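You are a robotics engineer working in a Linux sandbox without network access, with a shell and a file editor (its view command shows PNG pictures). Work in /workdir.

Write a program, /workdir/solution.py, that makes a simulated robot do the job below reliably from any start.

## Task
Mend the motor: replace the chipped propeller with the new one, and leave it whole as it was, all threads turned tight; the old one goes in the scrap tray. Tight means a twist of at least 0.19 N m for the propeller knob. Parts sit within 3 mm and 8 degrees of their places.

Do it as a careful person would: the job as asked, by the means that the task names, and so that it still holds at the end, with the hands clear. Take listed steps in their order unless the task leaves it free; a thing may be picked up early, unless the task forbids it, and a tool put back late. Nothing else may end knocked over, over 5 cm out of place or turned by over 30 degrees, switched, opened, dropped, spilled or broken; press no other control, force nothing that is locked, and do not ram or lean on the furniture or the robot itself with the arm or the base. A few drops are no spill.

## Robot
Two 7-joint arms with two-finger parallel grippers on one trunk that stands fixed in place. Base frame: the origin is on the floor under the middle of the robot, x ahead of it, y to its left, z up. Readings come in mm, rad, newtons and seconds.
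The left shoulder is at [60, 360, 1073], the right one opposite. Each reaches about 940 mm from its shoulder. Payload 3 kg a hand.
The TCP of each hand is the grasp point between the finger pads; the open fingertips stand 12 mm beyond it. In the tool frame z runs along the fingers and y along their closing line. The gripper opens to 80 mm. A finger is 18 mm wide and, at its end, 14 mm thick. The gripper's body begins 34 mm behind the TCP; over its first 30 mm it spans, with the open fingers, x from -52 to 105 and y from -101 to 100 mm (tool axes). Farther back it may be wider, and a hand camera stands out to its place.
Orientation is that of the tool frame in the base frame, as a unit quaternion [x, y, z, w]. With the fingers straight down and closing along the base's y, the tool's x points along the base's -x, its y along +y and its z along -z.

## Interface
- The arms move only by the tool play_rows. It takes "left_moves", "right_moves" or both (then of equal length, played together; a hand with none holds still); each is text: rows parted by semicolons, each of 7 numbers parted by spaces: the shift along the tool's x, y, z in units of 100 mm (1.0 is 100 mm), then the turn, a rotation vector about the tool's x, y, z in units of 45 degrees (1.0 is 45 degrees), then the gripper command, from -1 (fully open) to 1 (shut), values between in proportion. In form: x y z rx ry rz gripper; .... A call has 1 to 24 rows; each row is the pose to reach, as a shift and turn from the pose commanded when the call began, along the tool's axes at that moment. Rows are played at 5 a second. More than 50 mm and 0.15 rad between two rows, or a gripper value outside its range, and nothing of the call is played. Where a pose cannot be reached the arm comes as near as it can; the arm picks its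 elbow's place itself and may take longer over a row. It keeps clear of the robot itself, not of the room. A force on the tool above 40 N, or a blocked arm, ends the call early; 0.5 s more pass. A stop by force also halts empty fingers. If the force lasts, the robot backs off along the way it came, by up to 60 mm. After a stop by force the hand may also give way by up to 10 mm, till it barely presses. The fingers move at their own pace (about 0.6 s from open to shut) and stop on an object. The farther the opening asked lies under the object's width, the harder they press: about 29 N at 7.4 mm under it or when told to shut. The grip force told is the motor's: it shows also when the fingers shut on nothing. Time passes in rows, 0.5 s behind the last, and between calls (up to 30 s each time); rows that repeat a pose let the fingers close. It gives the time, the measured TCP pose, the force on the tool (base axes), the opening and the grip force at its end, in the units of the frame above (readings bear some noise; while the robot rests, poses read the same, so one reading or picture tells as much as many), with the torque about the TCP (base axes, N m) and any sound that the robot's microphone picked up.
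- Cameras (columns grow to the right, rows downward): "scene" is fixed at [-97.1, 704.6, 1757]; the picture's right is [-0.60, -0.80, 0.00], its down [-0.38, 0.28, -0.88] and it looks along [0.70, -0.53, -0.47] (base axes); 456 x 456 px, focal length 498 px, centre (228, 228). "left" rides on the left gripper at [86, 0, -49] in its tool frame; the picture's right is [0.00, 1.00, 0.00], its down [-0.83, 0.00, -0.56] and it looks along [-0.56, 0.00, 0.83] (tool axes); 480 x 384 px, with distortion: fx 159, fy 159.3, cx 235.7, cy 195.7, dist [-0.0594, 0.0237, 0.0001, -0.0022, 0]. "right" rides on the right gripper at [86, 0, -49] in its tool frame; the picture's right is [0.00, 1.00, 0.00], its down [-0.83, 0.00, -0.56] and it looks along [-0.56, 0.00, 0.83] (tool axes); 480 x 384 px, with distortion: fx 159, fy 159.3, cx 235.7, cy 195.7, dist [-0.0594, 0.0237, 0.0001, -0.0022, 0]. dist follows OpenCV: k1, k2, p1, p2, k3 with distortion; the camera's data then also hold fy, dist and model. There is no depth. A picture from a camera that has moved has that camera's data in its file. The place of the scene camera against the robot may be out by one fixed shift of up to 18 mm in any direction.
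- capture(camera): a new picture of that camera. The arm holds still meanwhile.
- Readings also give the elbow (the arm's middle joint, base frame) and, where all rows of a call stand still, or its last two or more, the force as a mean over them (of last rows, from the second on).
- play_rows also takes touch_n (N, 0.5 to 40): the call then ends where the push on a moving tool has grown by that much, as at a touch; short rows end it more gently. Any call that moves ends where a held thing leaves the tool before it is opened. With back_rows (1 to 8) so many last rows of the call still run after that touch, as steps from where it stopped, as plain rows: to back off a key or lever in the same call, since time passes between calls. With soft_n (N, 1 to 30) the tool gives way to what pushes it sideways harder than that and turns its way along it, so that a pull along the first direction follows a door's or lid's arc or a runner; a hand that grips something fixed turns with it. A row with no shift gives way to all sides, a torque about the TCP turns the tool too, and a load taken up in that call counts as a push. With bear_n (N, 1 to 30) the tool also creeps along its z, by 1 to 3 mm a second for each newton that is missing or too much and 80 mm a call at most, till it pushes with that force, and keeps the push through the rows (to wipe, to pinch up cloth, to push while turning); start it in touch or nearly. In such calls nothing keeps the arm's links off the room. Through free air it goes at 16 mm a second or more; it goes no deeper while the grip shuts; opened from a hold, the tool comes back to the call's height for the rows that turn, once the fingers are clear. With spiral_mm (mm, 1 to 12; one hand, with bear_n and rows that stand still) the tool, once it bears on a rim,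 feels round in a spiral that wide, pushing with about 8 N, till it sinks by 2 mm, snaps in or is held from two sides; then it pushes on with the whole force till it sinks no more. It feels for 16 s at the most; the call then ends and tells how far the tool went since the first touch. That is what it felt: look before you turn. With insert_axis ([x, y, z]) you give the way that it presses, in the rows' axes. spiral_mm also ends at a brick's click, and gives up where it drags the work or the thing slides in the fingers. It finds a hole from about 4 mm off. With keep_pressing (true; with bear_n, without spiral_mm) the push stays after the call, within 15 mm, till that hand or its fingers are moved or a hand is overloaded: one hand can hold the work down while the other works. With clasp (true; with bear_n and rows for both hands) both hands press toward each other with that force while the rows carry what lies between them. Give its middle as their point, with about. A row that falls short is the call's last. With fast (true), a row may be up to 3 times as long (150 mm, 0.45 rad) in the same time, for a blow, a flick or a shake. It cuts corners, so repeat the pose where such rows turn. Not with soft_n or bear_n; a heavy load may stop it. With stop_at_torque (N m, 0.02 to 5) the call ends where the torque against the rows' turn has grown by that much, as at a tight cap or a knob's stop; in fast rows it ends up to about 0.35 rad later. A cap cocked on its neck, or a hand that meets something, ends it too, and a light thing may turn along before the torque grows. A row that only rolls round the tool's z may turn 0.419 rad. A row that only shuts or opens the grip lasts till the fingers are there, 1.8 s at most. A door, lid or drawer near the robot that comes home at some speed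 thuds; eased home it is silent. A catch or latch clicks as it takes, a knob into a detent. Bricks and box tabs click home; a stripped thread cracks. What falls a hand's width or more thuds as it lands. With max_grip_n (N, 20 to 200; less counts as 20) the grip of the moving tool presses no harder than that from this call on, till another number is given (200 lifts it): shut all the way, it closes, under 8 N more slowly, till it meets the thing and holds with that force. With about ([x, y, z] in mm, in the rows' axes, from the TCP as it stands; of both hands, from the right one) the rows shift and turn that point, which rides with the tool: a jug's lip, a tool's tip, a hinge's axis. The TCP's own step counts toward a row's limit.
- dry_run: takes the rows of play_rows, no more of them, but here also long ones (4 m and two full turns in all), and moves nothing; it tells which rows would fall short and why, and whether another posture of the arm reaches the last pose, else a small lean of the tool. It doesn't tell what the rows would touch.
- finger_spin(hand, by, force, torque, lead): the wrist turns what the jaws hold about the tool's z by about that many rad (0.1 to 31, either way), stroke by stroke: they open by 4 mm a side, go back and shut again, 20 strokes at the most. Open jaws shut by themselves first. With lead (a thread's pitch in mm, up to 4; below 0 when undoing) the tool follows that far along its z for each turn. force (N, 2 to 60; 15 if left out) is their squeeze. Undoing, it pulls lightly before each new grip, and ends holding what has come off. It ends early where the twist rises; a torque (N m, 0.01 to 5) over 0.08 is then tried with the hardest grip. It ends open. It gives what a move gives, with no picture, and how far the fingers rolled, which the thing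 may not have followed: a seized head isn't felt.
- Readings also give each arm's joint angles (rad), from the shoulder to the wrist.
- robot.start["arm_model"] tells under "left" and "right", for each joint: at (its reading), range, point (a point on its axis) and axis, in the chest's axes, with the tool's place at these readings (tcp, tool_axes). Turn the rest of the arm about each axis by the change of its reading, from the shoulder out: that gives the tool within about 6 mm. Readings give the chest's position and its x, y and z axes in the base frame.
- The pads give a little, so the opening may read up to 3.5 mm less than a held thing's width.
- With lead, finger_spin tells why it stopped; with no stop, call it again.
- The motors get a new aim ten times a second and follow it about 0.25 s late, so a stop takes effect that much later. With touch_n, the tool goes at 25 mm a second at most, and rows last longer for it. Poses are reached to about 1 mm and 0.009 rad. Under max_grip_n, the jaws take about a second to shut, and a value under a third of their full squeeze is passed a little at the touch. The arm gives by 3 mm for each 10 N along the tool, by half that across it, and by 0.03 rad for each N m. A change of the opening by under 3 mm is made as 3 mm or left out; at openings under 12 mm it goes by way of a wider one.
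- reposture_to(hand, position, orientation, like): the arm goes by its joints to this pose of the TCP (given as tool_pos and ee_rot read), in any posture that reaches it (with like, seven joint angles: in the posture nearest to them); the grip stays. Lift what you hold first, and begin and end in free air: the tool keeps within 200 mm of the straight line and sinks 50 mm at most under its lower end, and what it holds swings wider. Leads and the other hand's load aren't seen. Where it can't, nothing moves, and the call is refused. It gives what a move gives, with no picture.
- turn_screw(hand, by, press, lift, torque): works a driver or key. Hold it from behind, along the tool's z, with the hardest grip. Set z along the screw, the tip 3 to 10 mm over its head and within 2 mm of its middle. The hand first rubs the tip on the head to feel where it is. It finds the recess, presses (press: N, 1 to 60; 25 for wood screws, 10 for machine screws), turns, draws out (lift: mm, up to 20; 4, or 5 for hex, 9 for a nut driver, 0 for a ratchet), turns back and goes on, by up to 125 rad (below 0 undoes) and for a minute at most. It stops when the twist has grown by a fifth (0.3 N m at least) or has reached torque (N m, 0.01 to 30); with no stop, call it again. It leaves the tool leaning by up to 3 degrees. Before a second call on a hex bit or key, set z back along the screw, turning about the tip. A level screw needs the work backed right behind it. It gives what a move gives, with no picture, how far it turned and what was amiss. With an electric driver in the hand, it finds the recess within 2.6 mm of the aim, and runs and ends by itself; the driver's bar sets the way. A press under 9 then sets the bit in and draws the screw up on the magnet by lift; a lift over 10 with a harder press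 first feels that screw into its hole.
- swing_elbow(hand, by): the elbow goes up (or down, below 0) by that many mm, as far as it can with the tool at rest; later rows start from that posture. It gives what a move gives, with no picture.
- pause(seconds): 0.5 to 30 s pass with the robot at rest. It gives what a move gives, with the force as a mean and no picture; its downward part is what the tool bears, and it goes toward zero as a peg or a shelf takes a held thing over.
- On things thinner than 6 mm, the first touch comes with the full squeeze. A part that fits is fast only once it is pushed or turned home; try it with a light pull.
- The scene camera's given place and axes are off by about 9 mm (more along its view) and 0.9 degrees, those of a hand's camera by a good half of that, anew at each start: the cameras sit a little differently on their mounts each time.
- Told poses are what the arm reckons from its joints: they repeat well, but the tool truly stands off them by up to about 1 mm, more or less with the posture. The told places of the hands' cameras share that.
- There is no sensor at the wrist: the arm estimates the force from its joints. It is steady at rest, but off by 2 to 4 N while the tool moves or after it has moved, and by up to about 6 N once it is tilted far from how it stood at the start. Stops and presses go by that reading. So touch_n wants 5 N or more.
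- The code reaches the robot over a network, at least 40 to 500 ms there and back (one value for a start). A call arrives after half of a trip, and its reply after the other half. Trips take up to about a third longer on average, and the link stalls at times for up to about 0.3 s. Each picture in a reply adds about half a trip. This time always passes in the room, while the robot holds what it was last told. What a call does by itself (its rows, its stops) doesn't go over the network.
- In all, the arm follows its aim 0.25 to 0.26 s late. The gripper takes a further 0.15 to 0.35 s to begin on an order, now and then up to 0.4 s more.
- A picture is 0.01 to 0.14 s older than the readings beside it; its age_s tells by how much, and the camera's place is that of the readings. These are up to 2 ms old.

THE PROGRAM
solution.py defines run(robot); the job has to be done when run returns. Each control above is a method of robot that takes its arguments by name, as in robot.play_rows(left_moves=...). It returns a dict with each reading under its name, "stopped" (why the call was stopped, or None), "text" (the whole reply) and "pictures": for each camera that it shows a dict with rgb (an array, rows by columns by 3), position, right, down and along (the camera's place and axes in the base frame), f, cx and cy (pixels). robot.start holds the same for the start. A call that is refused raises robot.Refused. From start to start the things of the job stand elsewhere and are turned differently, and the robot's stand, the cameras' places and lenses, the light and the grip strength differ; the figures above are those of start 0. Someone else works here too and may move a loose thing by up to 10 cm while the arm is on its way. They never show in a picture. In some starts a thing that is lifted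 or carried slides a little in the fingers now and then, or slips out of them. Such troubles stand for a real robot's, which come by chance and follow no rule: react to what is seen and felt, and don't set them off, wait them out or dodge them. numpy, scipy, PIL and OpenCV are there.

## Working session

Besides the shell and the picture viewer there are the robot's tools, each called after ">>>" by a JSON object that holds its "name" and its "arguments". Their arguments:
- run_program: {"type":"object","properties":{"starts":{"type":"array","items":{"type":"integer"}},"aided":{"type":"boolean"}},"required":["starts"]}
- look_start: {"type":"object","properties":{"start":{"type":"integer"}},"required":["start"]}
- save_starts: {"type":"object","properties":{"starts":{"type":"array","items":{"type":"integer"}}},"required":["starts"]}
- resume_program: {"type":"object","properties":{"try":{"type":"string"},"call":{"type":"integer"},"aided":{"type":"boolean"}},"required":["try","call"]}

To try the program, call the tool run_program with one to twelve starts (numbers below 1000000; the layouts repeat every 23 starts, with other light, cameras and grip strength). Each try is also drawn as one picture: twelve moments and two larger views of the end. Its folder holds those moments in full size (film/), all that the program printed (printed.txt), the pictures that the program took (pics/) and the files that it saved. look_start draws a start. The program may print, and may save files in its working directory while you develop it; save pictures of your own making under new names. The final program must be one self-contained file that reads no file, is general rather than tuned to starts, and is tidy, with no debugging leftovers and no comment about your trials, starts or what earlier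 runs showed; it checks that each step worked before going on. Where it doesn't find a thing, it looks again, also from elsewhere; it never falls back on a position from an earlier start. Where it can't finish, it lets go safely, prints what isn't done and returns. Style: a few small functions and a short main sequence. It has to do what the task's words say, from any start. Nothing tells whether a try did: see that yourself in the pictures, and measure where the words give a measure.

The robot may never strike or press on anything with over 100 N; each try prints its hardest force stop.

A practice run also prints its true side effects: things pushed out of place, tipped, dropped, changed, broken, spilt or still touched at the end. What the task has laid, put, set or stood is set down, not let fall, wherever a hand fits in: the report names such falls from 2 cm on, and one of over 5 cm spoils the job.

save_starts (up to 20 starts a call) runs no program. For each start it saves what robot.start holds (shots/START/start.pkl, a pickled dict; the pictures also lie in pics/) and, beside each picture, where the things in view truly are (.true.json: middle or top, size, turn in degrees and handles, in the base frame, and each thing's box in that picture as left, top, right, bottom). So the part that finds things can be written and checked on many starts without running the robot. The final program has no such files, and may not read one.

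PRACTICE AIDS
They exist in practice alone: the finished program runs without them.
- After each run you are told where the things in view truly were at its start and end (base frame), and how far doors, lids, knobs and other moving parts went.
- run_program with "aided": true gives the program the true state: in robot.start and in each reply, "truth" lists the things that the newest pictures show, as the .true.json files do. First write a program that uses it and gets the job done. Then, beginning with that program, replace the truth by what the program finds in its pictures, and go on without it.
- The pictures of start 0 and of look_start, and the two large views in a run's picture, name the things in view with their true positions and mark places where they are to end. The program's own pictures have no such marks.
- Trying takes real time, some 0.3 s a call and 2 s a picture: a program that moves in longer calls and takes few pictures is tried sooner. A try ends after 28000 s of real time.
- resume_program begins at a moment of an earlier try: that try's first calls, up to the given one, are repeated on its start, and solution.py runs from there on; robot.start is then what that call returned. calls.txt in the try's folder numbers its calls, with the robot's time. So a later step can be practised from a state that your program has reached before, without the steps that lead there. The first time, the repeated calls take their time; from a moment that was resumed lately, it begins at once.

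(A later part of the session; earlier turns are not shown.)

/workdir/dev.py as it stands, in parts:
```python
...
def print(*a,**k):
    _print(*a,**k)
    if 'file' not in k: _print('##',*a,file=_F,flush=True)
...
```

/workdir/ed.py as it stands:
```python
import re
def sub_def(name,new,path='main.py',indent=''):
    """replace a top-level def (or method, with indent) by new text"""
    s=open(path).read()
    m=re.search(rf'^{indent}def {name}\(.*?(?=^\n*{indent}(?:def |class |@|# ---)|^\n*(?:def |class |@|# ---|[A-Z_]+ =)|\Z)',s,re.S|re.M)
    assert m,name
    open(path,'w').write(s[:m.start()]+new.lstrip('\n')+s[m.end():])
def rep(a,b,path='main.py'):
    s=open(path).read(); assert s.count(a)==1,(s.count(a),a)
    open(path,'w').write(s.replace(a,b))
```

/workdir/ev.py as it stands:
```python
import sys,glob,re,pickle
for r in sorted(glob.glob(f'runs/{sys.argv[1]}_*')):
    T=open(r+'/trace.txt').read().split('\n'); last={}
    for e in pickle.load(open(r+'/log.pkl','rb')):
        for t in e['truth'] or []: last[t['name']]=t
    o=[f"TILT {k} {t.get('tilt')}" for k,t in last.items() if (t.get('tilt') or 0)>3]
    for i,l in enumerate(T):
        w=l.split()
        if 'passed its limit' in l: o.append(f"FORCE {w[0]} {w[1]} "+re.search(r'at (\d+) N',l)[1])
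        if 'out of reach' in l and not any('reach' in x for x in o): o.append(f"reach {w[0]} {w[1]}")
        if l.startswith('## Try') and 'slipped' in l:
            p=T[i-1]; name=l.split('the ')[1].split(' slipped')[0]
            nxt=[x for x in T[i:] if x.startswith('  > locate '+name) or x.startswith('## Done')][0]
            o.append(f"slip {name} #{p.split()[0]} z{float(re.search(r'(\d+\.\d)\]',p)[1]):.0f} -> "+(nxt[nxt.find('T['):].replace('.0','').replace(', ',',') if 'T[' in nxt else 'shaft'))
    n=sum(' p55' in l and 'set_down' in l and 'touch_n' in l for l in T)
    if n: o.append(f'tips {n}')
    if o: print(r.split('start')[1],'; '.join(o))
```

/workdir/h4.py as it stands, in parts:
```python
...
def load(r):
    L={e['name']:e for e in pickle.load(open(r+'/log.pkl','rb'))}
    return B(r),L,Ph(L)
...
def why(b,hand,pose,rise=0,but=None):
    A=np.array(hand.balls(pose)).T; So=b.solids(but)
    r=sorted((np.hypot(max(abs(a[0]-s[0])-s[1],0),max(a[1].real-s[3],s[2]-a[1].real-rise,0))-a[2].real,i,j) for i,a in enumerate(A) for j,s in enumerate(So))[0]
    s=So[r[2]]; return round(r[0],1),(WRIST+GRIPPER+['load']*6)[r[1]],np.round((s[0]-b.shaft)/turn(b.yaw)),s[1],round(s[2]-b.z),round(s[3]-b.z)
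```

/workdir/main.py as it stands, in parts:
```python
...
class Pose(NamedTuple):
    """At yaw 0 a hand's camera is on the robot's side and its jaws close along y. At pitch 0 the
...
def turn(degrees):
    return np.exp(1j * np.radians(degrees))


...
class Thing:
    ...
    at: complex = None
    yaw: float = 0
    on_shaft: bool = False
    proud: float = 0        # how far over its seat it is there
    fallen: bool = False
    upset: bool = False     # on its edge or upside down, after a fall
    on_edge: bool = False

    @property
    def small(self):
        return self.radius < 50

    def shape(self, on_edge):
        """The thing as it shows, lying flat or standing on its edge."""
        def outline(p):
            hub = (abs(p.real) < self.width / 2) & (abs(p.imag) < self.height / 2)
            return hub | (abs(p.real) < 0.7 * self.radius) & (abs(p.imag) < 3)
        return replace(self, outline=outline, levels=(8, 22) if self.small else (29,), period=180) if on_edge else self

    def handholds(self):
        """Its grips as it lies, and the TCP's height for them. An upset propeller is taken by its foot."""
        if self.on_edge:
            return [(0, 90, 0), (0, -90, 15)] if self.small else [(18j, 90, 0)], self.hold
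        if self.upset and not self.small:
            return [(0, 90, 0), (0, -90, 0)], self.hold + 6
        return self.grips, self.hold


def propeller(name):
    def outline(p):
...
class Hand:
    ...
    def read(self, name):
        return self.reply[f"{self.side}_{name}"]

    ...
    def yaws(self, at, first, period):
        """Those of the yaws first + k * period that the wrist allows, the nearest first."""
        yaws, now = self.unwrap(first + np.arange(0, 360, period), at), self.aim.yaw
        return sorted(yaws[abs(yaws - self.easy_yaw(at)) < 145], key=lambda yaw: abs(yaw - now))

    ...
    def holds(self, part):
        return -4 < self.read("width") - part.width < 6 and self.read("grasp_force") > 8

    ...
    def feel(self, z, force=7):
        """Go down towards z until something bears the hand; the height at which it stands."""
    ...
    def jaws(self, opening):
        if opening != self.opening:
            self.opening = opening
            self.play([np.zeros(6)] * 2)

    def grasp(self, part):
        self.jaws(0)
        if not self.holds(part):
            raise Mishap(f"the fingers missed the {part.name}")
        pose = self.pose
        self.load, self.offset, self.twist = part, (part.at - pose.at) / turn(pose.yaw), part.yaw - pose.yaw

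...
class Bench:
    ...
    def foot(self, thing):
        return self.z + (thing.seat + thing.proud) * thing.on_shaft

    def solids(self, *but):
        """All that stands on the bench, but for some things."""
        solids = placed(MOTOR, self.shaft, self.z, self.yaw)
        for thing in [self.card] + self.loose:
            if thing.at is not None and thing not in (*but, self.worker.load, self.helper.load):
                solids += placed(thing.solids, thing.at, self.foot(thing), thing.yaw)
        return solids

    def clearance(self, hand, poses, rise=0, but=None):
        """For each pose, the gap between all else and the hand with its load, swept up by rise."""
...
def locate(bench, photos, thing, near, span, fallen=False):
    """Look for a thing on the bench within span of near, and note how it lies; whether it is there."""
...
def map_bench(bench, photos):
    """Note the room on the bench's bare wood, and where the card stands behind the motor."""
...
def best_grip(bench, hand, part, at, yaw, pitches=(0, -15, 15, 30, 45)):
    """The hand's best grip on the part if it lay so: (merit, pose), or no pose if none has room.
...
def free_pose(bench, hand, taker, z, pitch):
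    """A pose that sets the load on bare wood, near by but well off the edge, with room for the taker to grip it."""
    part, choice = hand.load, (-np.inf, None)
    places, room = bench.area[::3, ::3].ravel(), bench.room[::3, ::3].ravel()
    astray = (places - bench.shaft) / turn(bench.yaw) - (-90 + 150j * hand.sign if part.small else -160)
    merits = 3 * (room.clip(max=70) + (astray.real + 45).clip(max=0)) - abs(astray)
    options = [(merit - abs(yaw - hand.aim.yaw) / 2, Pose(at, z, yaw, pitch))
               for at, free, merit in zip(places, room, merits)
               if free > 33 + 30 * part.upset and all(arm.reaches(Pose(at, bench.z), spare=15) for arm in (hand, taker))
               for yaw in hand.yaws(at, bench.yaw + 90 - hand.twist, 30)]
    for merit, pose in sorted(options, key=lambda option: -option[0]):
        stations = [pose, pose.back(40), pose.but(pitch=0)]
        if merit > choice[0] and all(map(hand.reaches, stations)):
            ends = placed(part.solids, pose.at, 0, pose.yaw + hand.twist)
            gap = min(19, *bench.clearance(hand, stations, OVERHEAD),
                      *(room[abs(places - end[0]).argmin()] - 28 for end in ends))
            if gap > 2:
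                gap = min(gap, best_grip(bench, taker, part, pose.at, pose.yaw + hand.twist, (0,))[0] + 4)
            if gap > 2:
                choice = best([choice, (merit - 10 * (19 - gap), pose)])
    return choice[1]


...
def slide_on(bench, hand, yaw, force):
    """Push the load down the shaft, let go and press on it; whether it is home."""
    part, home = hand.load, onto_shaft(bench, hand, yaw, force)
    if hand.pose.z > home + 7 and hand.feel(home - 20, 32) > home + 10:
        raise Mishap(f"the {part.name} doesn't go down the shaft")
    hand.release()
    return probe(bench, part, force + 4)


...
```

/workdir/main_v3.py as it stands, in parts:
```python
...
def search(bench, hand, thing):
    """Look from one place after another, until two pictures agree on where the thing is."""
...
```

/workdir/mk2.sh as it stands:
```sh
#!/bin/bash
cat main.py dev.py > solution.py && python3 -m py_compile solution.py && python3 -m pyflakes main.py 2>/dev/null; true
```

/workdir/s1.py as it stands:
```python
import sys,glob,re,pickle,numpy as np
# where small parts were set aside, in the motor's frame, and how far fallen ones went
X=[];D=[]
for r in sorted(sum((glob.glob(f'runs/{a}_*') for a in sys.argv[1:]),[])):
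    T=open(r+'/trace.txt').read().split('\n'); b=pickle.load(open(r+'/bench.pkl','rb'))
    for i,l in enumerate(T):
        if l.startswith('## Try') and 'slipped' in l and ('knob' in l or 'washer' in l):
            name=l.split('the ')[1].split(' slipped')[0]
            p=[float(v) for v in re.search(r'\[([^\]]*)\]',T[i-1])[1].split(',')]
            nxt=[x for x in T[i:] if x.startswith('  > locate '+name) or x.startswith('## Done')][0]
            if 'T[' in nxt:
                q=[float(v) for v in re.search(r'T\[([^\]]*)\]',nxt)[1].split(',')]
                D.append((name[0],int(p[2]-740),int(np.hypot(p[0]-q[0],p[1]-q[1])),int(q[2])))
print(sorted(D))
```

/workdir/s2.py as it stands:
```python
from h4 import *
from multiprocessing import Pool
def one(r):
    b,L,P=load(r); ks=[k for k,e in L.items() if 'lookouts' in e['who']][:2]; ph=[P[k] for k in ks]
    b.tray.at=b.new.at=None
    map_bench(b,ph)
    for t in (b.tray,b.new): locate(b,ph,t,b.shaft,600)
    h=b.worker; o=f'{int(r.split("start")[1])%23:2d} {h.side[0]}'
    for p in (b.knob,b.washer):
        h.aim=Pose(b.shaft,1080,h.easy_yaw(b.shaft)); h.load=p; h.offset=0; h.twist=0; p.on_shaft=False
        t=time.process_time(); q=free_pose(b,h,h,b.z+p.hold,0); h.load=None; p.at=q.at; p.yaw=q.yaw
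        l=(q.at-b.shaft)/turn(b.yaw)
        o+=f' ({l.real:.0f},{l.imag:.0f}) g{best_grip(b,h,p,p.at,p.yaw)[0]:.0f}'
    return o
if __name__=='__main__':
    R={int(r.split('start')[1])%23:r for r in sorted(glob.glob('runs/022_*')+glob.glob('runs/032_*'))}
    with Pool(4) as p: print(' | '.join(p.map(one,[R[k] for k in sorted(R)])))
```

```bash
cd /workdir && cat > s3.py <<'EOF'
from h4 import *
b,L,P=load('runs/033_start80'); ks=[k for k,e in L.items() if 'lookouts' in e['who']][-2:]; ph=[P[k] for k in ks]
map_bench(b,ph)
for t in (b.tray,b.new): locate(b,ph,t,b.shaft,600)
k=b.knob; k.on_shaft=False; k.at=650.7+102.8j; k.yaw=-145.7; k.on_edge=k.upset=True
h=b.worker
for yaw in (-85,-70,-55,-40,-25,95,110,125,140,155):
    print(yaw,[ (p,int(b.clearance(h,[Pose(k.at+p/9*turn(yaw),b.z+13.5+abs(p)/9,yaw,p)],40,but=k)[0])) for p in (-25,-15,0,15,30,45,55)], h.yaws(k.at,yaw,360)!=[] )
print(why(b,h,Pose(k.at,b.z+16,-55,-25),40,k), why(b,h,Pose(k.at,b.z+16,125,45),40,k))
e=[e for e in L.values() if 'look_down' in e['who']][-1]
cv2.imwrite('v/a.png',cv2.resize(e['pic']['rgb'][:260,90:390],None,fx=2,fy=2,interpolation=cv2.INTER_CUBIC)[...,::-1])
EOF
python3 s3.py
```

```text
-85 [(-25, -9), (-15, -12), (0, -27), (15, -28), (30, -39), (45, -40), (55, -39)] True
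-70 [(-25, -8), (-15, -18), (0, -27), (15, -34), (30, -50), (45, -50), (55, -50)] True
-55 [(-25, -7), (-15, -23), (0, -32), (15, -46), (30, -50), (45, -55), (55, -56)] True
-40 [(-25, -7), (-15, -28), (0, -34), (15, -50), (30, -50), (45, -56), (55, -56)] True
-25 [(-25, -12), (-15, -32), (0, -28), (15, -50), (30, -50), (45, -56), (55, -56)] True
95 [(-25, -38), (-15, -30), (0, -27), (15, -9), (30, -5), (45, -9), (55, -23)] False
110 [(-25, -50), (-15, -33), (0, -30), (15, -21), (30, -13), (45, -13), (55, -12)] False
125 [(-25, -50), (-15, -46), (0, -30), (15, -29), (30, -24), (45, -17), (55, -28)] False
140 [(-25, -50), (-15, -50), (0, -30), (15, -30), (30, -30), (45, -20), (55, -54)] False
155 [(-25, -50), (-15, -50), (0, -28), (15, -28), (30, -30), (45, -22), (55, -66)] True
(np.float64(-10.3), (58, 128, 34), np.complex128(-39+84j), 10, 145, 196) (np.float64(-19.4), (-86, 58, 30), np.complex128(-39+84j), 10, 145, 196)
```

View /workdir/v/a.png

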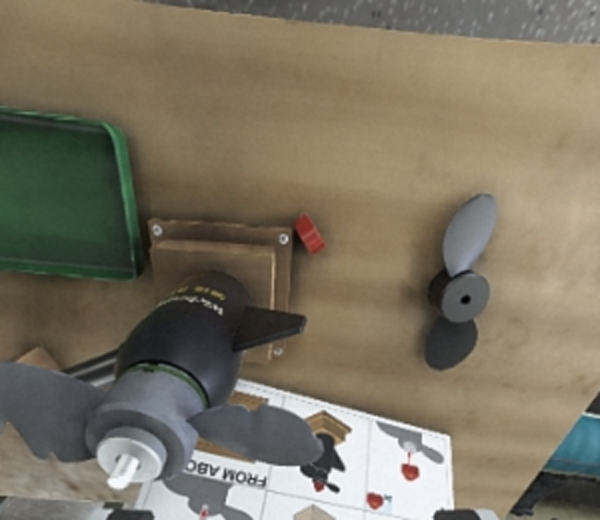

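```bash
cd /workdir && cat > s4.py <<'EOF'
from h4 import *
from multiprocessing import Pool
b,L,P=load('runs/033_start80'); ks=[k for k,e in L.items() if 'lookouts' in e['who']][-2:]; ph=[P[k] for k in ks]
map_bench(b,ph)
for t in (b.tray,b.new): locate(b,ph,t,b.shaft,600)
k=b.knob; k.on_shaft=False
So=np.array([s for s in b.solids(k) if s[2]<b.z+10]).T
def row(x):
    rng=np.random.default_rng(x+999); o=[]
    for mode in range(2):
        k.on_edge=k.upset=mode==1; s=''
        for y in range(390,-391,-15):
            at=b.shaft+complex(x,y)*turn(b.yaw)
            if (abs(So[0]-at)-So[1].real).min()<8: s+='#'; continue
            yaw=rng.uniform(0,360)
            s+='.' if any(best_grip(b,h,k,at,yaw)[1] for h in b.hands) else 'X'
        o.append(s)
    return f'{x:4d} '+' '.join(o)
if __name__=='__main__':
    with Pool(2) as p: R=p.map(row,range(180,-211,-30))
    print('\n'.join(R)); print(sum(r[:58].count('X') for r in R),sum(r[58:].count('X') for r in R))
EOF
time python3 s4.py
```

```text
 180 .XXXXXXX############################XXXXXXXXXXXXXXXXX XXXXXXXX############################XXXXXXXXXXXXXXXXX
 150 .......X.XX.XX#####################XXXXXXXX#####XXXXX X..X..X.XXXXXX#####################XXXXXXXX#####XXXXX
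 120 ............XX.XXXXX##############XXXXXXXX######XXXXX .......XXXX..XXXXXXX##############XXXXXXXX######XXXXX
  90 ................XXXXXX###X########XXXXXXXXXX##XXX.... ....XX.X..X.XXXXXXXXXX###X########XXXXXXXXXX##XXXX.XX
  60 .....#####.......XXX#############XXXXXXXXXXXXX..X.... ..XXX#####XX...XXXXX#############XXXXXXXXXXXXXX.XX.X.
  30 .....#####X......X.X#############XXXXXXXXX....X...... ..X.X#####XX.....XX.#############XXXXXXXXXXX...XXXX..
   0 .....X####X.......X.XX#########XXXXXXXXX............. ....XX####X....XX..XXX#########XXXXXXXX.X.XX.X.XXXX..
 -30 .....X#####.......XX##############X###############... ....X.#####XX...XXXX##############X###############..X
 -60 ......X####.......XX##############XXX.........X..#... ...X..X####X......XX##############XXX.XX..XXX.XX.#XXX
 -90 ......######..........###XXX###X#................#... ...X..######X......XXX###XXX###X#XX.X.........X.X#.XX
-120 .......####.................XXX.#..XX....X...XX..#... ......X####XX.......XX.X.XX..XX.#XXX..XXXXXXXXXXX#..X
-150 ................................##################... ..........................X....X##################..X
-180 .....................................X............... ................................X....XXXX.......X..X.
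-210 ..................................................... ........................................XX...........
150 254
real	0m3.727s
user	0m4.737s
sys	0m0.101s
```

```bash
cd /workdir && cat > e1.py <<'EOF'
from ed import *
rep('''    def shape(self, on_edge):''','''    @property
    def least_width(self):
        return self.height if self.small and self.on_edge else self.width

    def shape(self, on_edge):''')
sub_def('handholds','''    def handholds(self):
        """Its grips as it lies, and the TCP's height for them. An upset propeller is taken by its foot."""
        if self.small and self.on_edge:
            return [(0, 90, 0), (0, -90, 15), (0, 0, 35), (0, 180, 35)], self.hold
        if self.on_edge:
            return [(18j, 90, 0)], self.hold
        if self.upset and not self.small:
            return [(0, 90, 0), (0, -90, 0)], self.hold + 6
        return self.grips, self.hold
''',indent='    ')
rep('''        return -4 < self.read("width") - part.width < 6 and''','''        return part.least_width - 4 < self.read("width") < part.width + 6 and''')
rep('''        self.jaws(0)
        if not self.holds''','''        self.jaws(part.least_width - 3 if part.small else 0)
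        if not self.holds''')
EOF
python3 e1.py; python3 s4.py | tail -1;  ./mk2.sh; python3 -c "import solution"
```

```text
150 181
```

>>> {"name": "run_program", "arguments": {"starts": [67,80,82,84,85,86,87,88,89,90,91,92], "aided": true}}

```text
start 67: the program ran to its end; ended at 644 s after 180 calls; force stops 0; side effects: none; picture: runs/034_start67/film.png
truly, at the start (base frame, mm): new propeller middle [726.0, 137.0, 760.0], turned 24.0 degrees; anode washer middle [713.0, -52.0, 1008.0], turned -93.0 degrees; propeller knob middle [713.0, -55.0, 1022.0], turned -93.0 degrees; chipped propeller middle [713.0, -52.0, 983.0], turned -93.0 degrees; scrap tray top [579.0, -276.0, 744.0], turned -90.0 degrees
truly, at the end (base frame, mm): new propeller middle [726.0, 137.0, 760.0], turned 24.0 degrees; anode washer middle [772.0, -273.0, 745.0], turned -67.0 degrees; propeller knob middle [564.0, -42.0, 748.0], turned 108.0 degrees; chipped propeller middle [713.0, -52.0, 983.0], turned -93.0 degrees; scrap tray top [579.0, -276.0, 744.0], turned -90.0 degrees
Done: find the things.
Done: take the knob off.
Trying again: the washer slipped out of the fingers.
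Trying again: the right hand can't get at the washer.
Trying again: the right hand can't get at the washer.
Trying again: the left hand can't get at the washer.
Trying again: the left hand can't get at the washer.
Trying again: the right hand can't get at the washer.
Trying again: the left hand can't get at the washer.
Trying again: the left hand can't get at the washer.
Trying again: the right hand can't get at the washer.
Trying again: the left hand can't get at the washer.
Trying again: the right hand can't get at the washer.
Trying again: the left hand can't get at the washer.
Trying again: the right hand can't get at the washer.
Trying again: the left hand can't get at the washer.
Trying again: the right hand can't get at the washer.
Trying again: the left hand can't get at the washer.
Stopped: too many tries with the washer. Not done: take the washer off, scrap the chipped propeller, fit the new propeller, put the washer back, screw the knob on tight.

start 80: the program ran to its end; ended at 1041 s after 253 calls; force stops 0; side effects: prop knob on the floor; picture: runs/034_start80/film.png
truly, at the start (base frame, mm): new propeller middle [711.0, 277.0, 760.0], turned -170.0 degrees; anode washer middle [715.0, 7.0, 1008.0], turned -94.0 degrees; propeller knob middle [715.0, 4.0, 1022.0], turned -94.0 degrees; chipped propeller middle [715.0, 7.0, 983.0], turned -94.0 degrees; scrap tray top [614.0, -206.0, 744.0], turned -96.0 degrees
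truly, at the end (base frame, mm): new propeller middle [711.0, 277.0, 760.0], turned -172.0 degrees; anode washer middle [715.0, 7.0, 1008.0], turned -94.0 degrees; chipped propeller middle [715.0, 7.0, 983.0], turned -94.0 degrees; scrap tray top [614.0, -206.0, 744.0], turned -96.0 degrees
Done: find the things.
Trying again: the knob slipped out of the fingers.
Trying again: the left hand can't get at the knob.
Trying again: the left hand can't get at the knob.
Trying again: the right hand can't get at the knob.
Trying again: the right hand can't get at the knob.
Trying again: the left hand can't get at the knob.
Trying again: the right hand can't get at the knob.
Trying again: the right hand can't get at the knob.
Trying again: the left hand can't get at the knob.
Trying again: the right hand can't get at the knob.
Trying again: the left hand can't get at the knob.
Trying again: the right hand can't get at the knob.
Trying again: the left hand can't get at the knob.
Trying again: the right hand can't get at the knob.
Trying again: the left hand can't get at the knob.
Trying again: the right hand can't get at the knob.
Stopped: too many tries with the knob. Not done: take the knob off, take the washer off, scrap the chipped propeller, fit the new propeller, put the washer back, screw the knob on tight.

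start 82: the program ran to its end; ended at 925 s after 270 calls; force stops 0; side effects: none; picture: runs/034_start82/film.png
truly, at the start (base frame, mm): new propeller middle [694.0, 454.0, 760.0], turned -25.0 degrees; anode washer middle [699.0, 127.0, 1008.0], turned -84.0 degrees; propeller knob middle [700.0, 124.0, 1022.0], turned -84.0 degrees; chipped propeller middle [699.0, 127.0, 983.0], turned -84.0 degrees; scrap tray top [610.0, -101.0, 744.0], turned -96.0 degrees
truly, at the end (base frame, mm): new propeller middle [699.0, 127.0, 983.0], turned -84.0 degrees; anode washer middle [699.0, 127.0, 1008.0], turned -81.0 degrees; propeller knob middle [697.0, 128.0, 1022.0], turned 156.0 degrees; chipped propeller middle [611.0, -100.0, 764.0], turned -91.0 degrees; scrap tray top [610.0, -101.0, 744.0], turned -96.0 degrees
Done: find the things.
Done: take the knob off.
Done: take the washer off.
Done: scrap the chipped propeller.
Done: fit the new propeller.
Done: put the washer back.
Trying again: the knob slipped out of the fingers.
Done: screw the knob on tight.

start 84: the program ran to its end; ended at 960 s after 275 calls; force stops 0; side effects: none; picture: runs/034_start84/film.png
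truly, at the start (base frame, mm): new propeller middle [712.0, 445.0, 760.0], turned 73.0 degrees; anode washer middle [781.0, 153.0, 1008.0], turned -85.0 degrees; propeller knob middle [782.0, 150.0, 1022.0], turned -85.0 degrees; chipped propeller middle [781.0, 153.0, 983.0], turned -85.0 degrees; scrap tray top [761.0, -142.0, 744.0], turned -56.0 degrees
truly, at the end (base frame, mm): new propeller middle [782.0, 153.0, 983.0], turned -85.0 degrees; anode washer middle [781.0, 153.0, 1008.0], turned 157.0 degrees; propeller knob middle [779.0, 154.0, 1022.0], turned 157.0 degrees; chipped propeller middle [765.0, -142.0, 764.0], turned -52.0 degrees; scrap tray top [761.0, -142.0, 744.0], turned -56.0 degrees
Done: find the things.
Done: take the knob off.
Done: take the washer off.
Done: scrap the chipped propeller.
Done: fit the new propeller.
Done: put the washer back.
Trying again: the knob slipped out of the fingers.
Trying again: the knob slipped out of the fingers.
Done: screw the knob on tight.

start 85: the program ran to its end; ended at 771 s after 218 calls; force stops 0; side effects: none; picture: runs/034_start85/film.png
truly, at the start (base frame, mm): new propeller middle [626.0, 174.0, 760.0], turned -171.0 degrees; anode washer middle [682.0, -58.0, 1008.0], turned -85.0 degrees; propeller knob middle [683.0, -61.0, 1022.0], turned -85.0 degrees; chipped propeller middle [682.0, -58.0, 983.0], turned -85.0 degrees; scrap tray top [699.0, -302.0, 744.0], turned -116.0 degrees
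truly, at the end (base frame, mm): new propeller middle [683.0, -58.0, 983.0], turned -86.0 degrees; anode washer middle [683.0, -58.0, 1008.0], turned -116.0 degrees; propeller knob middle [685.0, -57.0, 1022.0], turned 33.0 degrees; chipped propeller middle [684.0, -303.0, 764.0], turned -113.0 degrees; scrap tray top [699.0, -302.0, 744.0], turned -116.0 degrees
Done: find the things.
Done: take the knob off.
Done: take the washer off.
Trying again: the chipped propeller slipped out of the fingers.
Done: scrap the chipped propeller.
Done: fit the new propeller.
Done: put the washer back.
Done: screw the knob on tight.

start 86: the program ran to its end; ended at 896 s after 289 calls; force stops 0; side effects: none; picture: runs/034_start86/film.png
truly, at the start (base frame, mm): new propeller middle [574.0, 216.0, 760.0], turned -116.0 degrees; anode washer middle [700.0, 114.0, 1008.0], turned -87.0 degrees; propeller knob middle [700.0, 111.0, 1022.0], turned -87.0 degrees; chipped propeller middle [700.0, 114.0, 983.0], turned -87.0 degrees; scrap tray top [617.0, -192.0, 744.0], turned -105.0 degrees
truly, at the end (base frame, mm): new propeller middle [701.0, 114.0, 983.0], turned -88.0 degrees; anode washer middle [700.0, 114.0, 1008.0], turned -148.0 degrees; propeller knob middle [703.0, 115.0, 1022.0], turned 32.0 degrees; chipped propeller middle [615.0, -190.0, 764.0], turned -100.0 degrees; scrap tray top [617.0, -192.0, 744.0], turned -105.0 degrees
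Done: find the things.
Done: take the knob off.
Done: take the washer off.
Done: scrap the chipped propeller.
Done: fit the new propeller.
Done: put the washer back.
Trying again: the knob slipped out of the fingers.
Trying again: the knob slipped out of the fingers.
Done: screw the knob on tight.

start 87: the program ran to its end; ended at 831 s after 241 calls; force stops 0; side effects: none; picture: runs/034_start87/film.png
truly, at the start (base frame, mm): new propeller middle [703.0, 209.0, 760.0], turned 6.0 degrees; anode washer middle [747.0, 37.0, 1008.0], turned -94.0 degrees; propeller knob middle [747.0, 34.0, 1022.0], turned -94.0 degrees; chipped propeller middle [747.0, 37.0, 983.0], turned -94.0 degrees; scrap tray top [619.0, -234.0, 744.0], turned -101.0 degrees
truly, at the end (base frame, mm): new propeller middle [748.0, 37.0, 983.0], turned 86.0 degrees; anode washer middle [747.0, 37.0, 1008.0], turned -96.0 degrees; propeller knob middle [750.0, 38.0, 1022.0], turned 24.0 degrees; chipped propeller middle [622.0, -234.0, 764.0], turned -96.0 degrees; scrap tray top [619.0, -234.0, 744.0], turned -101.0 degrees
Done: find the things.
Done: take the knob off.
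Done: take the washer off.
Done: scrap the chipped propeller.
Done: fit the new propeller.
Done: put the washer back.
Done: screw the knob on tight.

start 88: the program ran to its end; ended at 840 s after 229 calls; force stops 0; side effects: none; picture: runs/034_start88/film.png
truly, at the start (base frame, mm): new propeller middle [772.0, 29.0, 760.0], turned 115.0 degrees; anode washer middle [749.0, -175.0, 1008.0], turned -95.0 degrees; propeller knob middle [749.0, -178.0, 1022.0], turned -95.0 degrees; chipped propeller middle [749.0, -175.0, 983.0], turned -95.0 degrees; scrap tray top [721.0, -428.0, 744.0], turned -127.0 degrees
truly, at the end (base frame, mm): new propeller middle [750.0, -175.0, 983.0], turned 85.0 degrees; anode washer middle [750.0, -175.0, 1008.0], turned -157.0 degrees; propeller knob middle [752.0, -174.0, 1022.0], turned 20.0 degrees; chipped propeller middle [706.0, -433.0, 764.0], turned -123.0 degrees; scrap tray top [721.0, -428.0, 744.0], turned -127.0 degrees
Done: find the things.
Done: take the knob off.
Done: take the washer off.
Done: scrap the chipped propeller.
Done: fit the new propeller.
Done: put the washer back.
Done: screw the knob on tight.

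start 89: the program ran to its end; ended at 946 s after 279 calls; force stops 0; side effects: none; picture: runs/034_start89/film.png
truly, at the start (base frame, mm): new propeller middle [786.0, 149.0, 760.0], turned -128.0 degrees; anode washer middle [751.0, -53.0, 1008.0], turned -95.0 degrees; propeller knob middle [751.0, -56.0, 1022.0], turned -95.0 degrees; chipped propeller middle [751.0, -53.0, 983.0], turned -95.0 degrees; scrap tray top [668.0, -293.0, 744.0], turned -77.0 degrees
truly, at the end (base frame, mm): new propeller middle [751.0, -53.0, 983.0], turned -95.0 degrees; anode washer middle [751.0, -53.0, 1008.0], turned 173.0 degrees; propeller knob middle [751.0, -56.0, 1022.0], turned -95.0 degrees; chipped propeller middle [668.0, -290.0, 764.0], turned -72.0 degrees; scrap tray top [668.0, -293.0, 744.0], turned -77.0 degrees
Done: find the things.
Done: take the knob off.
Done: take the washer off.
Done: scrap the chipped propeller.
Trying again: the new propeller doesn't go down the shaft.
Done: fit the new propeller.
Done: put the washer back.
Done: screw the knob on tight.

start 90: the program ran to its end; ended at 594 s after 176 calls; force stops 0; side effects: prop new on the floor; picture: runs/034_start90/film.png
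truly, at the start (base frame, mm): new propeller middle [726.0, 137.0, 760.0], turned 24.0 degrees; anode washer middle [713.0, -52.0, 1008.0], turned -93.0 degrees; propeller knob middle [713.0, -55.0, 1022.0], turned -93.0 degrees; chipped propeller middle [713.0, -52.0, 983.0], turned -93.0 degrees; scrap tray top [579.0, -276.0, 744.0], turned -90.0 degrees
truly, at the end (base frame, mm): new propeller middle [245.0, 106.0, 51.0], turned -109.0 degrees; anode washer middle [718.0, -398.0, 745.0], turned -96.0 degrees; propeller knob middle [563.0, -40.0, 748.0], turned 108.0 degrees; chipped propeller middle [578.0, -275.0, 764.0], turned -86.0 degrees; scrap tray top [579.0, -276.0, 744.0], turned -90.0 degrees
Done: find the things.
Done: take the knob off.
Trying again: the washer slipped out of the fingers.
Trying again: the washer slipped out of the fingers.
Done: take the washer off.
Done: scrap the chipped propeller.
Trying again: the new propeller slipped out of the fingers.
Stopped: the new propeller is not to be found. Not done: fit the new propeller, put the washer back, screw the knob on tight.

start 91: the program ran to its end; ended at 798 s after 241 calls; force stops 0; side effects: none; picture: runs/034_start91/film.png
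truly, at the start (base frame, mm): new propeller middle [747.0, 359.0, 760.0], turned 4.0 degrees; anode washer middle [786.0, 150.0, 1008.0], turned -83.0 degrees; propeller knob middle [787.0, 147.0, 1022.0], turned -83.0 degrees; chipped propeller middle [786.0, 150.0, 983.0], turned -83.0 degrees; scrap tray top [777.0, -122.0, 744.0], turned -70.0 degrees
truly, at the end (base frame, mm): new propeller middle [787.0, 150.0, 983.0], turned -83.0 degrees; anode washer middle [787.0, 150.0, 1008.0], turned 163.0 degrees; propeller knob middle [789.0, 152.0, 1022.0], turned 36.0 degrees; chipped propeller middle [783.0, -123.0, 764.0], turned -66.0 degrees; scrap tray top [777.0, -122.0, 744.0], turned -70.0 degrees
Done: find the things.
Done: take the knob off.
Done: take the washer off.
Done: scrap the chipped propeller.
Done: fit the new propeller.
Done: put the washer back.
Done: screw the knob on tight.

start 92: the program ran to its end; ended at 868 s after 243 calls; force stops 0; side effects: none; picture: runs/034_start92/film.png
truly, at the start (base frame, mm): new propeller middle [773.0, 284.0, 760.0], turned 38.0 degrees; anode washer middle [764.0, 123.0, 1008.0], turned -83.0 degrees; propeller knob middle [764.0, 120.0, 1022.0], turned -83.0 degrees; chipped propeller middle [764.0, 123.0, 983.0], turned -83.0 degrees; scrap tray top [780.0, -214.0, 744.0], turned -69.0 degrees
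truly, at the end (base frame, mm): new propeller middle [764.0, 123.0, 983.0], turned 96.0 degrees; anode washer middle [764.0, 123.0, 1008.0], turned -108.0 degrees; propeller knob middle [766.0, 125.0, 1022.0], turned 36.0 degrees; chipped propeller middle [785.0, -211.0, 764.0], turned -65.0 degrees; scrap tray top [780.0, -214.0, 744.0], turned -69.0 degrees
Done: find the things.
Done: take the knob off.
Done: take the washer off.
Done: scrap the chipped propeller.
Done: fit the new propeller.
Done: put the washer back.
Done: screw the knob on tight.
```

```bash
cd /workdir && python3 ev.py 034; python3 s1.py 033; python3 s1.py 034
```

```text
67 slip washer #74 z1079 -> T[772,-273,745] y-67 t0
80 slip knob #58 z1080 -> T[522,399,769] y167 t104
82 slip knob #167 z1079 -> T[693,296,748] y-178 t180; tips 2
84 slip knob #194 z796 -> T[635,288,748] y1 t0; slip knob #213 z905 -> T[638,283,748] y7 t0
85 slip chipped propeller #87 z1027 -> T[684,-303,764] y-113 t0
86 slip knob #190 z1079 -> T[626,237,748] y11 t0; slip knob #211 z799 -> T[604,260,748] y5 t0
90 TILT new propeller 36; slip washer #72 z1052 -> T[697,-488,745] y-95 t0; slip washer #87 z1007 -> T[697,-488,745] y-95 t0; slip new propeller #158 z990 -> T[243,105,52] y-111 t36
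[('k', 57, 56, 748), ('k', 78, 180, 748), ('k', 109, 107, 758), ('k', 339, 84, 748), ('k', 339, 118, 758), ('k', 340, 293, 754), ('w', 338, 22, 745)]
[('k', 56, 1, 748), ('k', 58, 8, 748), ('k', 165, 5, 748), ('k', 339, 25, 748), ('k', 339, 100, 748), ('k', 339, 284, 769), ('w', 267, 15, 745), ('w', 312, 436, 745), ('w', 339, 116, 745)]
```

```bash
cd /workdir; cp main.py main_v8.py; cat > s5.py <<'EOF'
import sys,glob,re,pickle,numpy as np
def vec(l,pre=''): 
    m=re.search(pre+r'\[([-\d., ]*)\]',l); return m and np.array([float(v) for v in m[1].split(',')])
for r in sorted(sum((glob.glob(f'runs/{a}_*') for a in sys.argv[1:]),[])):
    T=open(r+'/trace.txt').read().split('\n'); b=pickle.load(open(r+'/bench.pkl','rb'))
    def loc(p):
        q=(complex(p[0],p[1])-b['shaft'])*np.exp(-1j*np.radians(b['yaw'])); return f'{q.real:.0f},{q.imag:.0f},{p[2]-740:.0f}'
    for i,l in enumerate(T):
        if l.startswith('## Try') and 'slipped' in l:
            name=l.split('the ')[1].split(' slipped')[0]
            prev=[x for x in T[:i-1] if re.match(r'\d+ \S+ [lr] t',x)][-1]
            nxt=[x for x in T[i:] if x.startswith('  > locate '+name) or x.startswith('## Done')][0]
            q=vec(nxt,'T')
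            print(r[5:8]+'/'+r.split('start')[1],name[0],loc(vec(prev)),'>',loc(vec(T[i-1])),'=',loc(q)+' '+nxt.split()[-1] if q is not None else 'shaft')
EOF
python3 s5.py 016 017 021 022 032 033 034 | sort -k2,2 -s | awk '{printf "%s | ", $0} END{print ""}'; grep -B5 'new propeller slipped' runs/034_start90/trace.txt | sed -e 's/F \[[^]]*\] Tz [-0-9.]* //' -e 's/\.0\([],]\)/\1/g' -e 's/the held thing.*one//' | cut -c1-170
```

```text
021/32 c 0,0,258 > -11,-4,323 = -180,1,20 t0 | 022/55 c -19,-240,341 > -19,-239,211 = -52,-236,25 t1 | 034/85 c 0,-1,256 > -0,0,287 = -18,-244,24 t0 | 016/13 k -91,179,53 > -90,180,340 = -97,176,8 t0 | 016/16 k 1,-2,315 > 2,-3,341 = -1,-8,298 t17 | 021/39 k -154,-147,52 > -154,-148,171 = -79,-91,17 t144 | 021/41 k -106,287,56 > -105,287,193 = -131,287,8 t180 | 021/46 k -104,212,54 > -104,211,341 = -177,100,8 t180 | 022/54 k 3,-0,299 > 3,-0,315 = shaft | 022/60 k -149,-76,13 > -150,-76,52 = -147,-79,8 t0 | 032/67 k -165,-31,340 > -165,-31,193 = -250,302,-732 t180 | 033/80 k 3,0,340 > -84,168,340 = 154,339,14 t90 | 033/80 k 152,334,17 > 152,335,58 = 123,383,8 t180 | 033/80 k -131,183,52 > -131,183,109 = -71,94,18 t90 | 033/82 k -120,256,339 > -119,255,78 = -18,405,8 t0 | 033/82 k -21,400,53 > -21,400,339 = 47,496,18 t90 | 033/82 k -92,208,340 > -58,131,340 = -111,197,8 t0 | 034/80 k 3,1,339 > -69,137,340 = -221,378,29 t104 | 034/82 k -104,166,340 > -61,99,339 = 10,169,8 t180 | 034/84 k -135,150,15 > -135,150,56 = -134,149,8 t0 | 034/84 k -134,148,55 > -134,148,165 = -131,144,8 t0 | 034/86 k -93,275,340 > -45,134,339 = -69,126,8 t0 | 034/86 k -77,123,58 > -98,146,59 = -90,150,8 t0 | 016/0 n -180,-0,76 > -179,0,186 = -220,-2,20 t0 | 016/16 n -38,236,35 > -38,236,76 = -41,212,20 t0 | 016/18 n -80,187,75 > -81,187,195 = -78,190,20 t0 | 016/21 n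 0,189,340 > -104,183,340 = -132,165,20 t0 | 017/39 n -47,229,339 > -10,155,340 = 0,126,20 t0 | 017/39 n 4,129,39 > 4,129,77 = 0,128,20 t0 | 021/39 n -39,237,75 > -43,233,227 = -46,230,20 t0 | 021/42 n 5,204,73 > -6,208,234 = -10,148,21 t2 | 022/59 n 29,326,76 > 28,327,340 = -10,292,29 t88 | 033/74 n 44,201,73 > 44,201,340 = 128,155,20 t0 | 033/82 n 25,326,73 > 26,326,340 = 47,351,20 t0 | 034/90 n -165,150,71 > -165,151,250 = -481,122,-688 t36 | 016/11 w 0,-0,276 > 0,-0,315 = shaft | 016/16 w -151,-46,341 > -151,-46,299 = -141,-39,5 t0 | 017/32 w -0,0,276 > -0,0,296 = shaft | 021/41 w -167,91,14 > -167,91,55 = -168,91,5 t0 | 021/48 w -165,-270,340 > -164,-270,83 = -132,-271,5 t180 | 021/48 w -180,-180,340 > -101,-101,339 = -104,-76,5 t180 | 022/54 w 0,-1,276 > 1,-1,312 = shaft | 022/56 w -166,-75,13 > -166,-75,52 = -167,-75,5 t0 | 032/66 w -179,-270,338 > -180,-268,101 = -180,-270,330 t0 | 033/76 w -16,314,50 > -15,315,338 = 4,326,5 t0 | 034/67 w -0,0,340 > 25,-322,339 = 73,-216,5 t0 | 034/90 w 0,0,277 > 0,0,312 = 16,-436,5 t0 | 034/90 w 14,-420,340 > 15,-421,267 = 16,-436,5 t0 | 
155 take/grip_part r t530 [560.4, 110.1, 772.3] y85.2 w 54.0 40.3   
156 take/see_hole capture right
  > see_hole bore 0.76 offset (3.8,-0.3) T[561, 110, 760] y-95.0 t0
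157 take r t532 [559.8, 109.7, 811.3] y85.2 w 54.0 39.5   T[560, 110, 799] y-95.0 t0
158 onto_shaft/travel r t534 [560.4, 110.9, 990] y85.2 w 0.0 22.5  ['heard: thud', 'stopped in row 6 (right hand): '] T[412, 175, 438] y-64.0 t117
## Trying again: the new propeller slipped out of the fingers.
```

```bash
cd /workdir && cat > e1.py <<'EOF'
from ed import *
rep('''self.jaws(part.least_width - 3 if part.small else 0)''','''self.jaws(part.least_width - (3 if part.small else 8))''')
rep('''.clip(max=0)) - abs(astray)
''','''.clip(max=0)) - abs(astray) * (0.5 + abs(astray) / 250)
''')
EOF
python3 e1.py; awk 'length>120{print FILENAME": "FNR}' main.py; python3 s2.py; grep -B14 "doesn't go down" runs/034_start89/trace.txt | sed -e 's/ Tz [-0-9.]* / /' -e 's/\.0\([],]\)/\1/g' | cut -c1-250 | grep -v capture; grep find_things runs/034_start89/trace.txt | tail -1
```

```text
 0 l (-120,180) g19 (-90,240) g20 |  1 l (-120,150) g19 (-45,180) g18 |  2 r (-135,-90) g14 (-135,-270) g19 |  3 r (-135,-135) g19 (-135,-195) g15 |  4 l (-150,135) g19 (-135,90) g19 |  5 r (-120,-150) g19 (-120,-90) g15 |  6 r (-150,-60) g15 (-180,-150) g18 |  7 l (-120,255) g20 (-60,285) g19 |  8 l (-135,150) g16 (-135,90) g19 |  9 l (-165,135) g19 (-135,90) g18 | 10 r (-150,-60) g15 (-180,-150) g18 | 11 l (-135,135) g14 (-105,180) g18 | 12 l (-135,150) g20 (-75,195) g19 | 13 l (-105,165) g18 (-105,225) g20 | 14 r (-135,-75) g8 (-180,-150) g18 | 15 l (-135,165) g19 (-135,105) g20 | 16 r (-135,-120) g20 (-135,-180) g18 | 17 l (-135,240) g20 (-15,240) g20 | 18 l (-105,255) g20 (0,270) g20 | 19 r (-120,-120) g20 (-135,-180) g17 | 20 r (-150,-60) g11 (-135,-15) g4 | 21 r (-150,-15) g13 (-150,-60) g2 | 22 l (-150,150) g19 (-120,105) g15
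  > see_hole bore 0.77 offset (0.2,0.2) T[630, 107, 760] y-95.0 t0
132 take r t502 [629.3, 107.7, 811.7] y84.2 F [-0.7, -0.5, -2.6] w 54.0 40.7   T[630, 107, 799] y-95.0 t0
133 onto_shaft/travel r t505 [630.5, 108.4, 1078.7] y84.3 F [0.3, -0.4, -3.5] w 54.0 39.6   T[631, 107, 1066] y-95.0 t0
134 onto_shaft/travel r t507 [681.3, -51.9, 1079.1] y84.6 F [-0.6, 0, -2.5] w 54.0 40.5   T[681, -53, 1067] y-95.0 t0
135 onto_shaft/travel r t508 [750.6, -51.9, 1079.7] y84.6 F [-2, -0.6, -2.8] w 54.0 39.7   T[751, -53, 1067] y-95.0 t0
  > see_hole bore 0.79 offset (-0.8,-0.5) T[751, -53, 1067] y-95.0 t0
137 slide_on/onto_shaft r t510 [750.3, -52.7, 1071.7] y84.6 F [0, -0.1, -3.3] w 54.0 40.3   T[750, -54, 1059] y-95.0 t0
138 slide_on/onto_shaft r t512 [750.8, -52.1, 1042.6] y84.6 F [0, -0.5, -10.1] w 54.0 40.4 touch_n=7 ['touch'] T[751, -53, 1030] y-95.0 t0
139 slide_on/onto_shaft r t514 [750.8, -52, 1041.6] y84.6 F [-0.9, -0.4, -2.4] w 54.0 40.4 touch_n=7 ['touch'] T[751, -53, 1029] y-95.0 t1
140 slide_on/onto_shaft r t520 [750.7, -52.2, 1040.8] y84.9 F [-0.3, 1.2, -0.6] w 54.0 39.6 bear_n=28 spiral_mm=4 ['the right tool went since the first touch: [-0.3, -0.1, -0.9]', 'stopped in row 5 (right hand): it sank and bears again, or is held fr
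141 fit_propeller/slide_on r t523 [751, -51.7, 1036.2] y84.9 F [-3, 1.1, -1] w 54.0 40.0 touch_n=32 ['touch'] T[751, -53, 1024] y-95.0 t0
142 fit_propeller/slide_on r t526 [751, -51.8, 1036.1] y84.9 F [-2.4, 0.5, -1.2] w 54.0 40.0 touch_n=32 ['touch'] T[751, -53, 1024] y-95.0 t1
## Trying again: the new propeller doesn't go down the shaft.
  > find_things (750.7,-52.5) z 740.3 old -95.0 knob -94 T[751.0, -53.0, 983.0] y-95.0 t0
```

```bash
cd /workdir && awk '/doesn.t go down/{f=1} /Done: fit the new/{f=0} f' runs/034_start89/trace.txt | grep -e anchored -e 'touch_n' -e spiral -e proud -e 'take r' | grep -v -e grip_part -e set_down | sed -e 's/ Tz [-0-9.]* / /' -e 's/\.0\([],]\)/\1/g' -e "s/'the right tool went since the first touch: //" -e "s/'stopped in row.*'//"| cut -c1-170; awk '/Done: take the washer/{f=1} f' runs/034_start89/trace.txt | grep -m3 'take r'| cut -c1-170; cat > s6.py <<'EOF'
import sys,glob,re
for r in sorted(sum((glob.glob(f'runs/{a}_*') for a in sys.argv[1:]),[])):
    T=open(r+'/trace.txt').read().split('\n')
    o=[('s' if 'spiral' in l else 'P' if '=32' in l else 't')+f"{float(re.search(r'(\d+\.\d)\]',l)[1])-996:.0f}" for l in T if ('slide_on' in l) and ('touch_n' in l or 'spiral' in l) and ' w 5' in l]
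    print(r.split('start')[1],''.join(o),end=' | ')
EOF
python3 s6.py 032 033 034
```

```text
151 recover/probe r t541 [750.9, -53.4, 1056.1] y85.1 F [-1.4, -2, -0.5] w 17.5 0.2 touch_n=7 ['touch'] 
152 recover/probe r t542 [751, -53.5, 1056] y84.9 F [-1.4, -1.9, -0.9] w 17.5 0.2 touch_n=7 ['touch'] 
  > probe new propeller proud 40.7
158 take r t555 [750.9, -51.5, 1074.5] y84.9 F [0.3, -0.7, -3.8] w 54.0 39.7   T[751, -52, 1060] y-95.0 t1
175 take r t586 [614.8, 124.4, 812.6] y84.9 F [-0.8, -0.5, -4.2] w 54.0 39.9   T[615, 124, 800] y-95.0 t0
182 slide_on/onto_shaft r t598 [750.8, -53.2, 1042.9] y84.5 F [-1.3, 0.5, -8.2] w 54.0 39.2 touch_n=7 ['touch'] T[751, -53, 1030] y-95.0 t0
183 slide_on/onto_shaft r t600 [750.7, -53.2, 1042.9] y84.5 F [-2.5, -0.3, -1.6] w 54.0 40.0 touch_n=7 ['touch'] T[751, -53, 1030] y-95.0 t0
184 slide_on/onto_shaft r t606 [750.1, -53.1, 1041.3] y84.9 F [0.7, -0.6, -2] w 54.0 39.7 bear_n=28 spiral_mm=4 [[-0.6, -0.2, -1.6]', ] T[751, -53, 1028] y-95.0 t1
185 fit_propeller/slide_on r t609 [751.2, -52.1, 1036.4] y84.9 F [0.3, -1.4, -1] w 54.0 40.5 touch_n=32 ['touch'] T[751, -53, 1024] y-95.0 t0
186 fit_propeller/slide_on r t613 [751.3, -52.1, 996.5] y84.9 F [-4.4, -2.1, 29.6] w 54.0 39.9 touch_n=32  T[751, -53, 983] y-95.0 t0
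192 slide_on/probe r t625 [750.2, -52.8, 1015.8] y84.9 F [0.1, -0.4, 0.6] w 17.0 0.0 touch_n=32 ['touch'] 
193 slide_on/probe r t627 [751.2, -53, 1016.1] y84.9 F [-0.1, -0.8, 2.8] w 17.2 0.0 touch_n=32 ['touch'] 
  > probe new propeller proud 0.8
86 scrap_propeller/take r t398 [750.1, -52.4, 1074.7] y85.4 F [0.1, 0.8, -2.0] Tz -0.25 w 54.0 40.2   T[750.0, -52.0, 1062.0] y-95.0 t0
132 take r t502 [629.3, 107.7, 811.7] y84.2 F [-0.7, -0.5, -2.6] Tz -0.23 w 54.0 40.7   T[630.0, 107.0, 799.0] y-95.0 t0
158 take r t555 [750.9, -51.5, 1074.5] y84.9 F [0.3, -0.7, -3.8] Tz -0.18 w 54.0 39.7   T[751.0, -52.0, 1060.0] y-95.0 t1
61 t40t40s37P1P1 | 62 t44t44s2 | 63 t54t52t51s2 | 64 t41t41s1 | 65 t47t47s1 | 66 t44t44s42P-0 | 67  | 68 t50t50s0 | 69 t44t49s2 | 70  | 71 t43t43s1 | 72 t50t49s0 | 70 t50t49s0 | 73 t49t49s1 | 74 t49t49s1 | 75 t45t45s1 | 76 t49t48s0 | 77 t39t36t35t35s-1 | 78 t50t49t48s-0 | 79 t42t42s0 | 80  | 81 t38t38s0 | 82 t46t44t41t40s0 | 83 t49t43t44s1 | 67  | 80  | 82 t45t45s-1 | 84 t53t52s2 | 85 t40t40s0 | 86 t40t40s35P0 | 87 t53t49t48s0 | 88 t50t49t48s1 | 89 t47t46s45P40P40t47t47s45P40P0 | 90  | 91 t47t43t43s0 | 92 t51t51s1 | 
```

```bash
cd /workdir && cat > e1.py <<'EOF'
from ed import *
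rep('''hand.feel(home - 20, 32) > home + 10''','''hand.feel(home - 22, 37) > home + 10''')
rep('''    merits = 3 * (room.clip(max=70) + (astray.real + 45).clip(max=0)) - abs(astray) * (0.5 + abs(astray) / 250)
''','''    merits = 3 * room.clip(max=70) + 2 * (astray.real + 45).clip(max=0) - abs(astray) ** 1.5 / 12
''')
rep('merit - 10 * (19 - gap)','merit - (23 - gap) ** 2')
EOF
python3 e1.py; awk 'length>120{print FILENAME": "FNR}' main.py; python3 s2.py; cat > s7.py <<'EOF'
import sys,glob,re,pickle,numpy as np
for r in sorted(sum((glob.glob(f'runs/{a}_*') for a in sys.argv[1:]),[])):
    T=open(r+'/trace.txt').read().split('\n'); b=pickle.load(open(r+'/bench.pkl','rb')); o=[]
    for i,l in enumerate(T):
        if 'set_aside/set_down' in l and ' w 5' in l and 'touch_n' in l and 'touch_n' not in T[i+1] and float(l.split(' w ')[1].split()[1])>8:
            p=[float(v) for v in re.search(r'\[([^\]]*)\]',l)[1].split(',')]; q=(complex(p[0],p[1])-b['shaft'])*np.exp(-1j*np.radians(b['yaw'])); o.append(f'{l.split()[2]}({q.real:.0f},{q.imag:.0f})')
    if o: print(int(r.split('start')[1])%23,*o,end=' | ')
EOF
python3 s7.py 033 034
```

```text
 0 l (-120,180) g19 (-90,240) g20 |  1 l (-120,150) g19 (-120,210) g18 |  2 r (-135,-90) g14 (-165,-255) g19 |  3 r (-135,-135) g19 (-135,-75) g15 |  4 l (-150,135) g19 (-120,285) g20 |  5 r (-120,-150) g19 (-120,-90) g15 |  6 r (-150,-60) g15 (-180,-150) g18 |  7 l (-90,270) g20 (-165,75) g18 |  8 l (-135,150) g16 (-135,90) g19 |  9 l (-165,135) g19 (-135,90) g18 | 10 r (-150,-60) g15 (-180,-150) g18 | 11 l (-135,135) g14 (-105,180) g18 | 12 l (-135,150) g20 (-75,195) g19 | 13 l (-105,165) g18 (-105,225) g20 | 14 r (-135,-75) g8 (-180,-150) g18 | 15 l (-135,165) g19 (-135,105) g20 | 16 r (-135,-120) g20 (-135,-180) g18 | 17 l (-135,240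) g20 (-15,240) g20 | 18 l (-105,255) g20 (0,270) g20 | 19 r (-120,-120) g20 (-135,-180) g17 | 20 r (-150,-30) g18 (-180,-90) g16 | 21 r (-150,-15) g13 (-165,60) g19 | 22 l (-150,150) g19 (-120,105) g15
1 l(-179,1) | 5 l(-180,0) r(-180,1) | 6 r(-164,90) | 7 l(-179,-0) | 8 l(-181,-75) | 9 l(-165,-90) | 10 l(-165,119) | 12 l(-180,-1) | 15 l(-179,-75) | 17 l(-179,-90) | 18 l(-180,-1) l(-180,-1) | 19 l(-180,-0) | 20 l(-134,149) r(-150,165) | 21 l(-164,149) | 22 l(-180,-75) | 0 l(-179,-0) l(-164,29) | 
```

```bash
cd /workdir; python3 - <<'EOF'
import ast,re
s=open('main.py').read(); t=ast.parse(s)
names=[n.name for n in ast.walk(t) if isinstance(n,(ast.FunctionDef,ast.ClassDef))]
print('unused defs',[n for n in names if len(re.findall(r'\b'+n+r'\b',s))<2])
for f in ast.walk(t):
    if isinstance(f,ast.FunctionDef):
        st={n.id for n in ast.walk(f) if isinstance(n,ast.Name) and isinstance(n.ctx,ast.Store)}|{a.arg for a in f.args.args}
        ld={n.id for n in ast.walk(f) if isinstance(n,ast.Name) and isinstance(n.ctx,ast.Load)}
        u=st-ld-{'_','self'}
        if u: print(f.name,u)
print(max((f.end_lineno-f.lineno,f.name) for f in ast.walk(t) if isinstance(f,ast.FunctionDef)), len(s.split('\n')))
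EOF
cp main.py solution.py; cp main.py main_v9.py
```

```text
unused defs []
(22, 'match_outline') 1065
```

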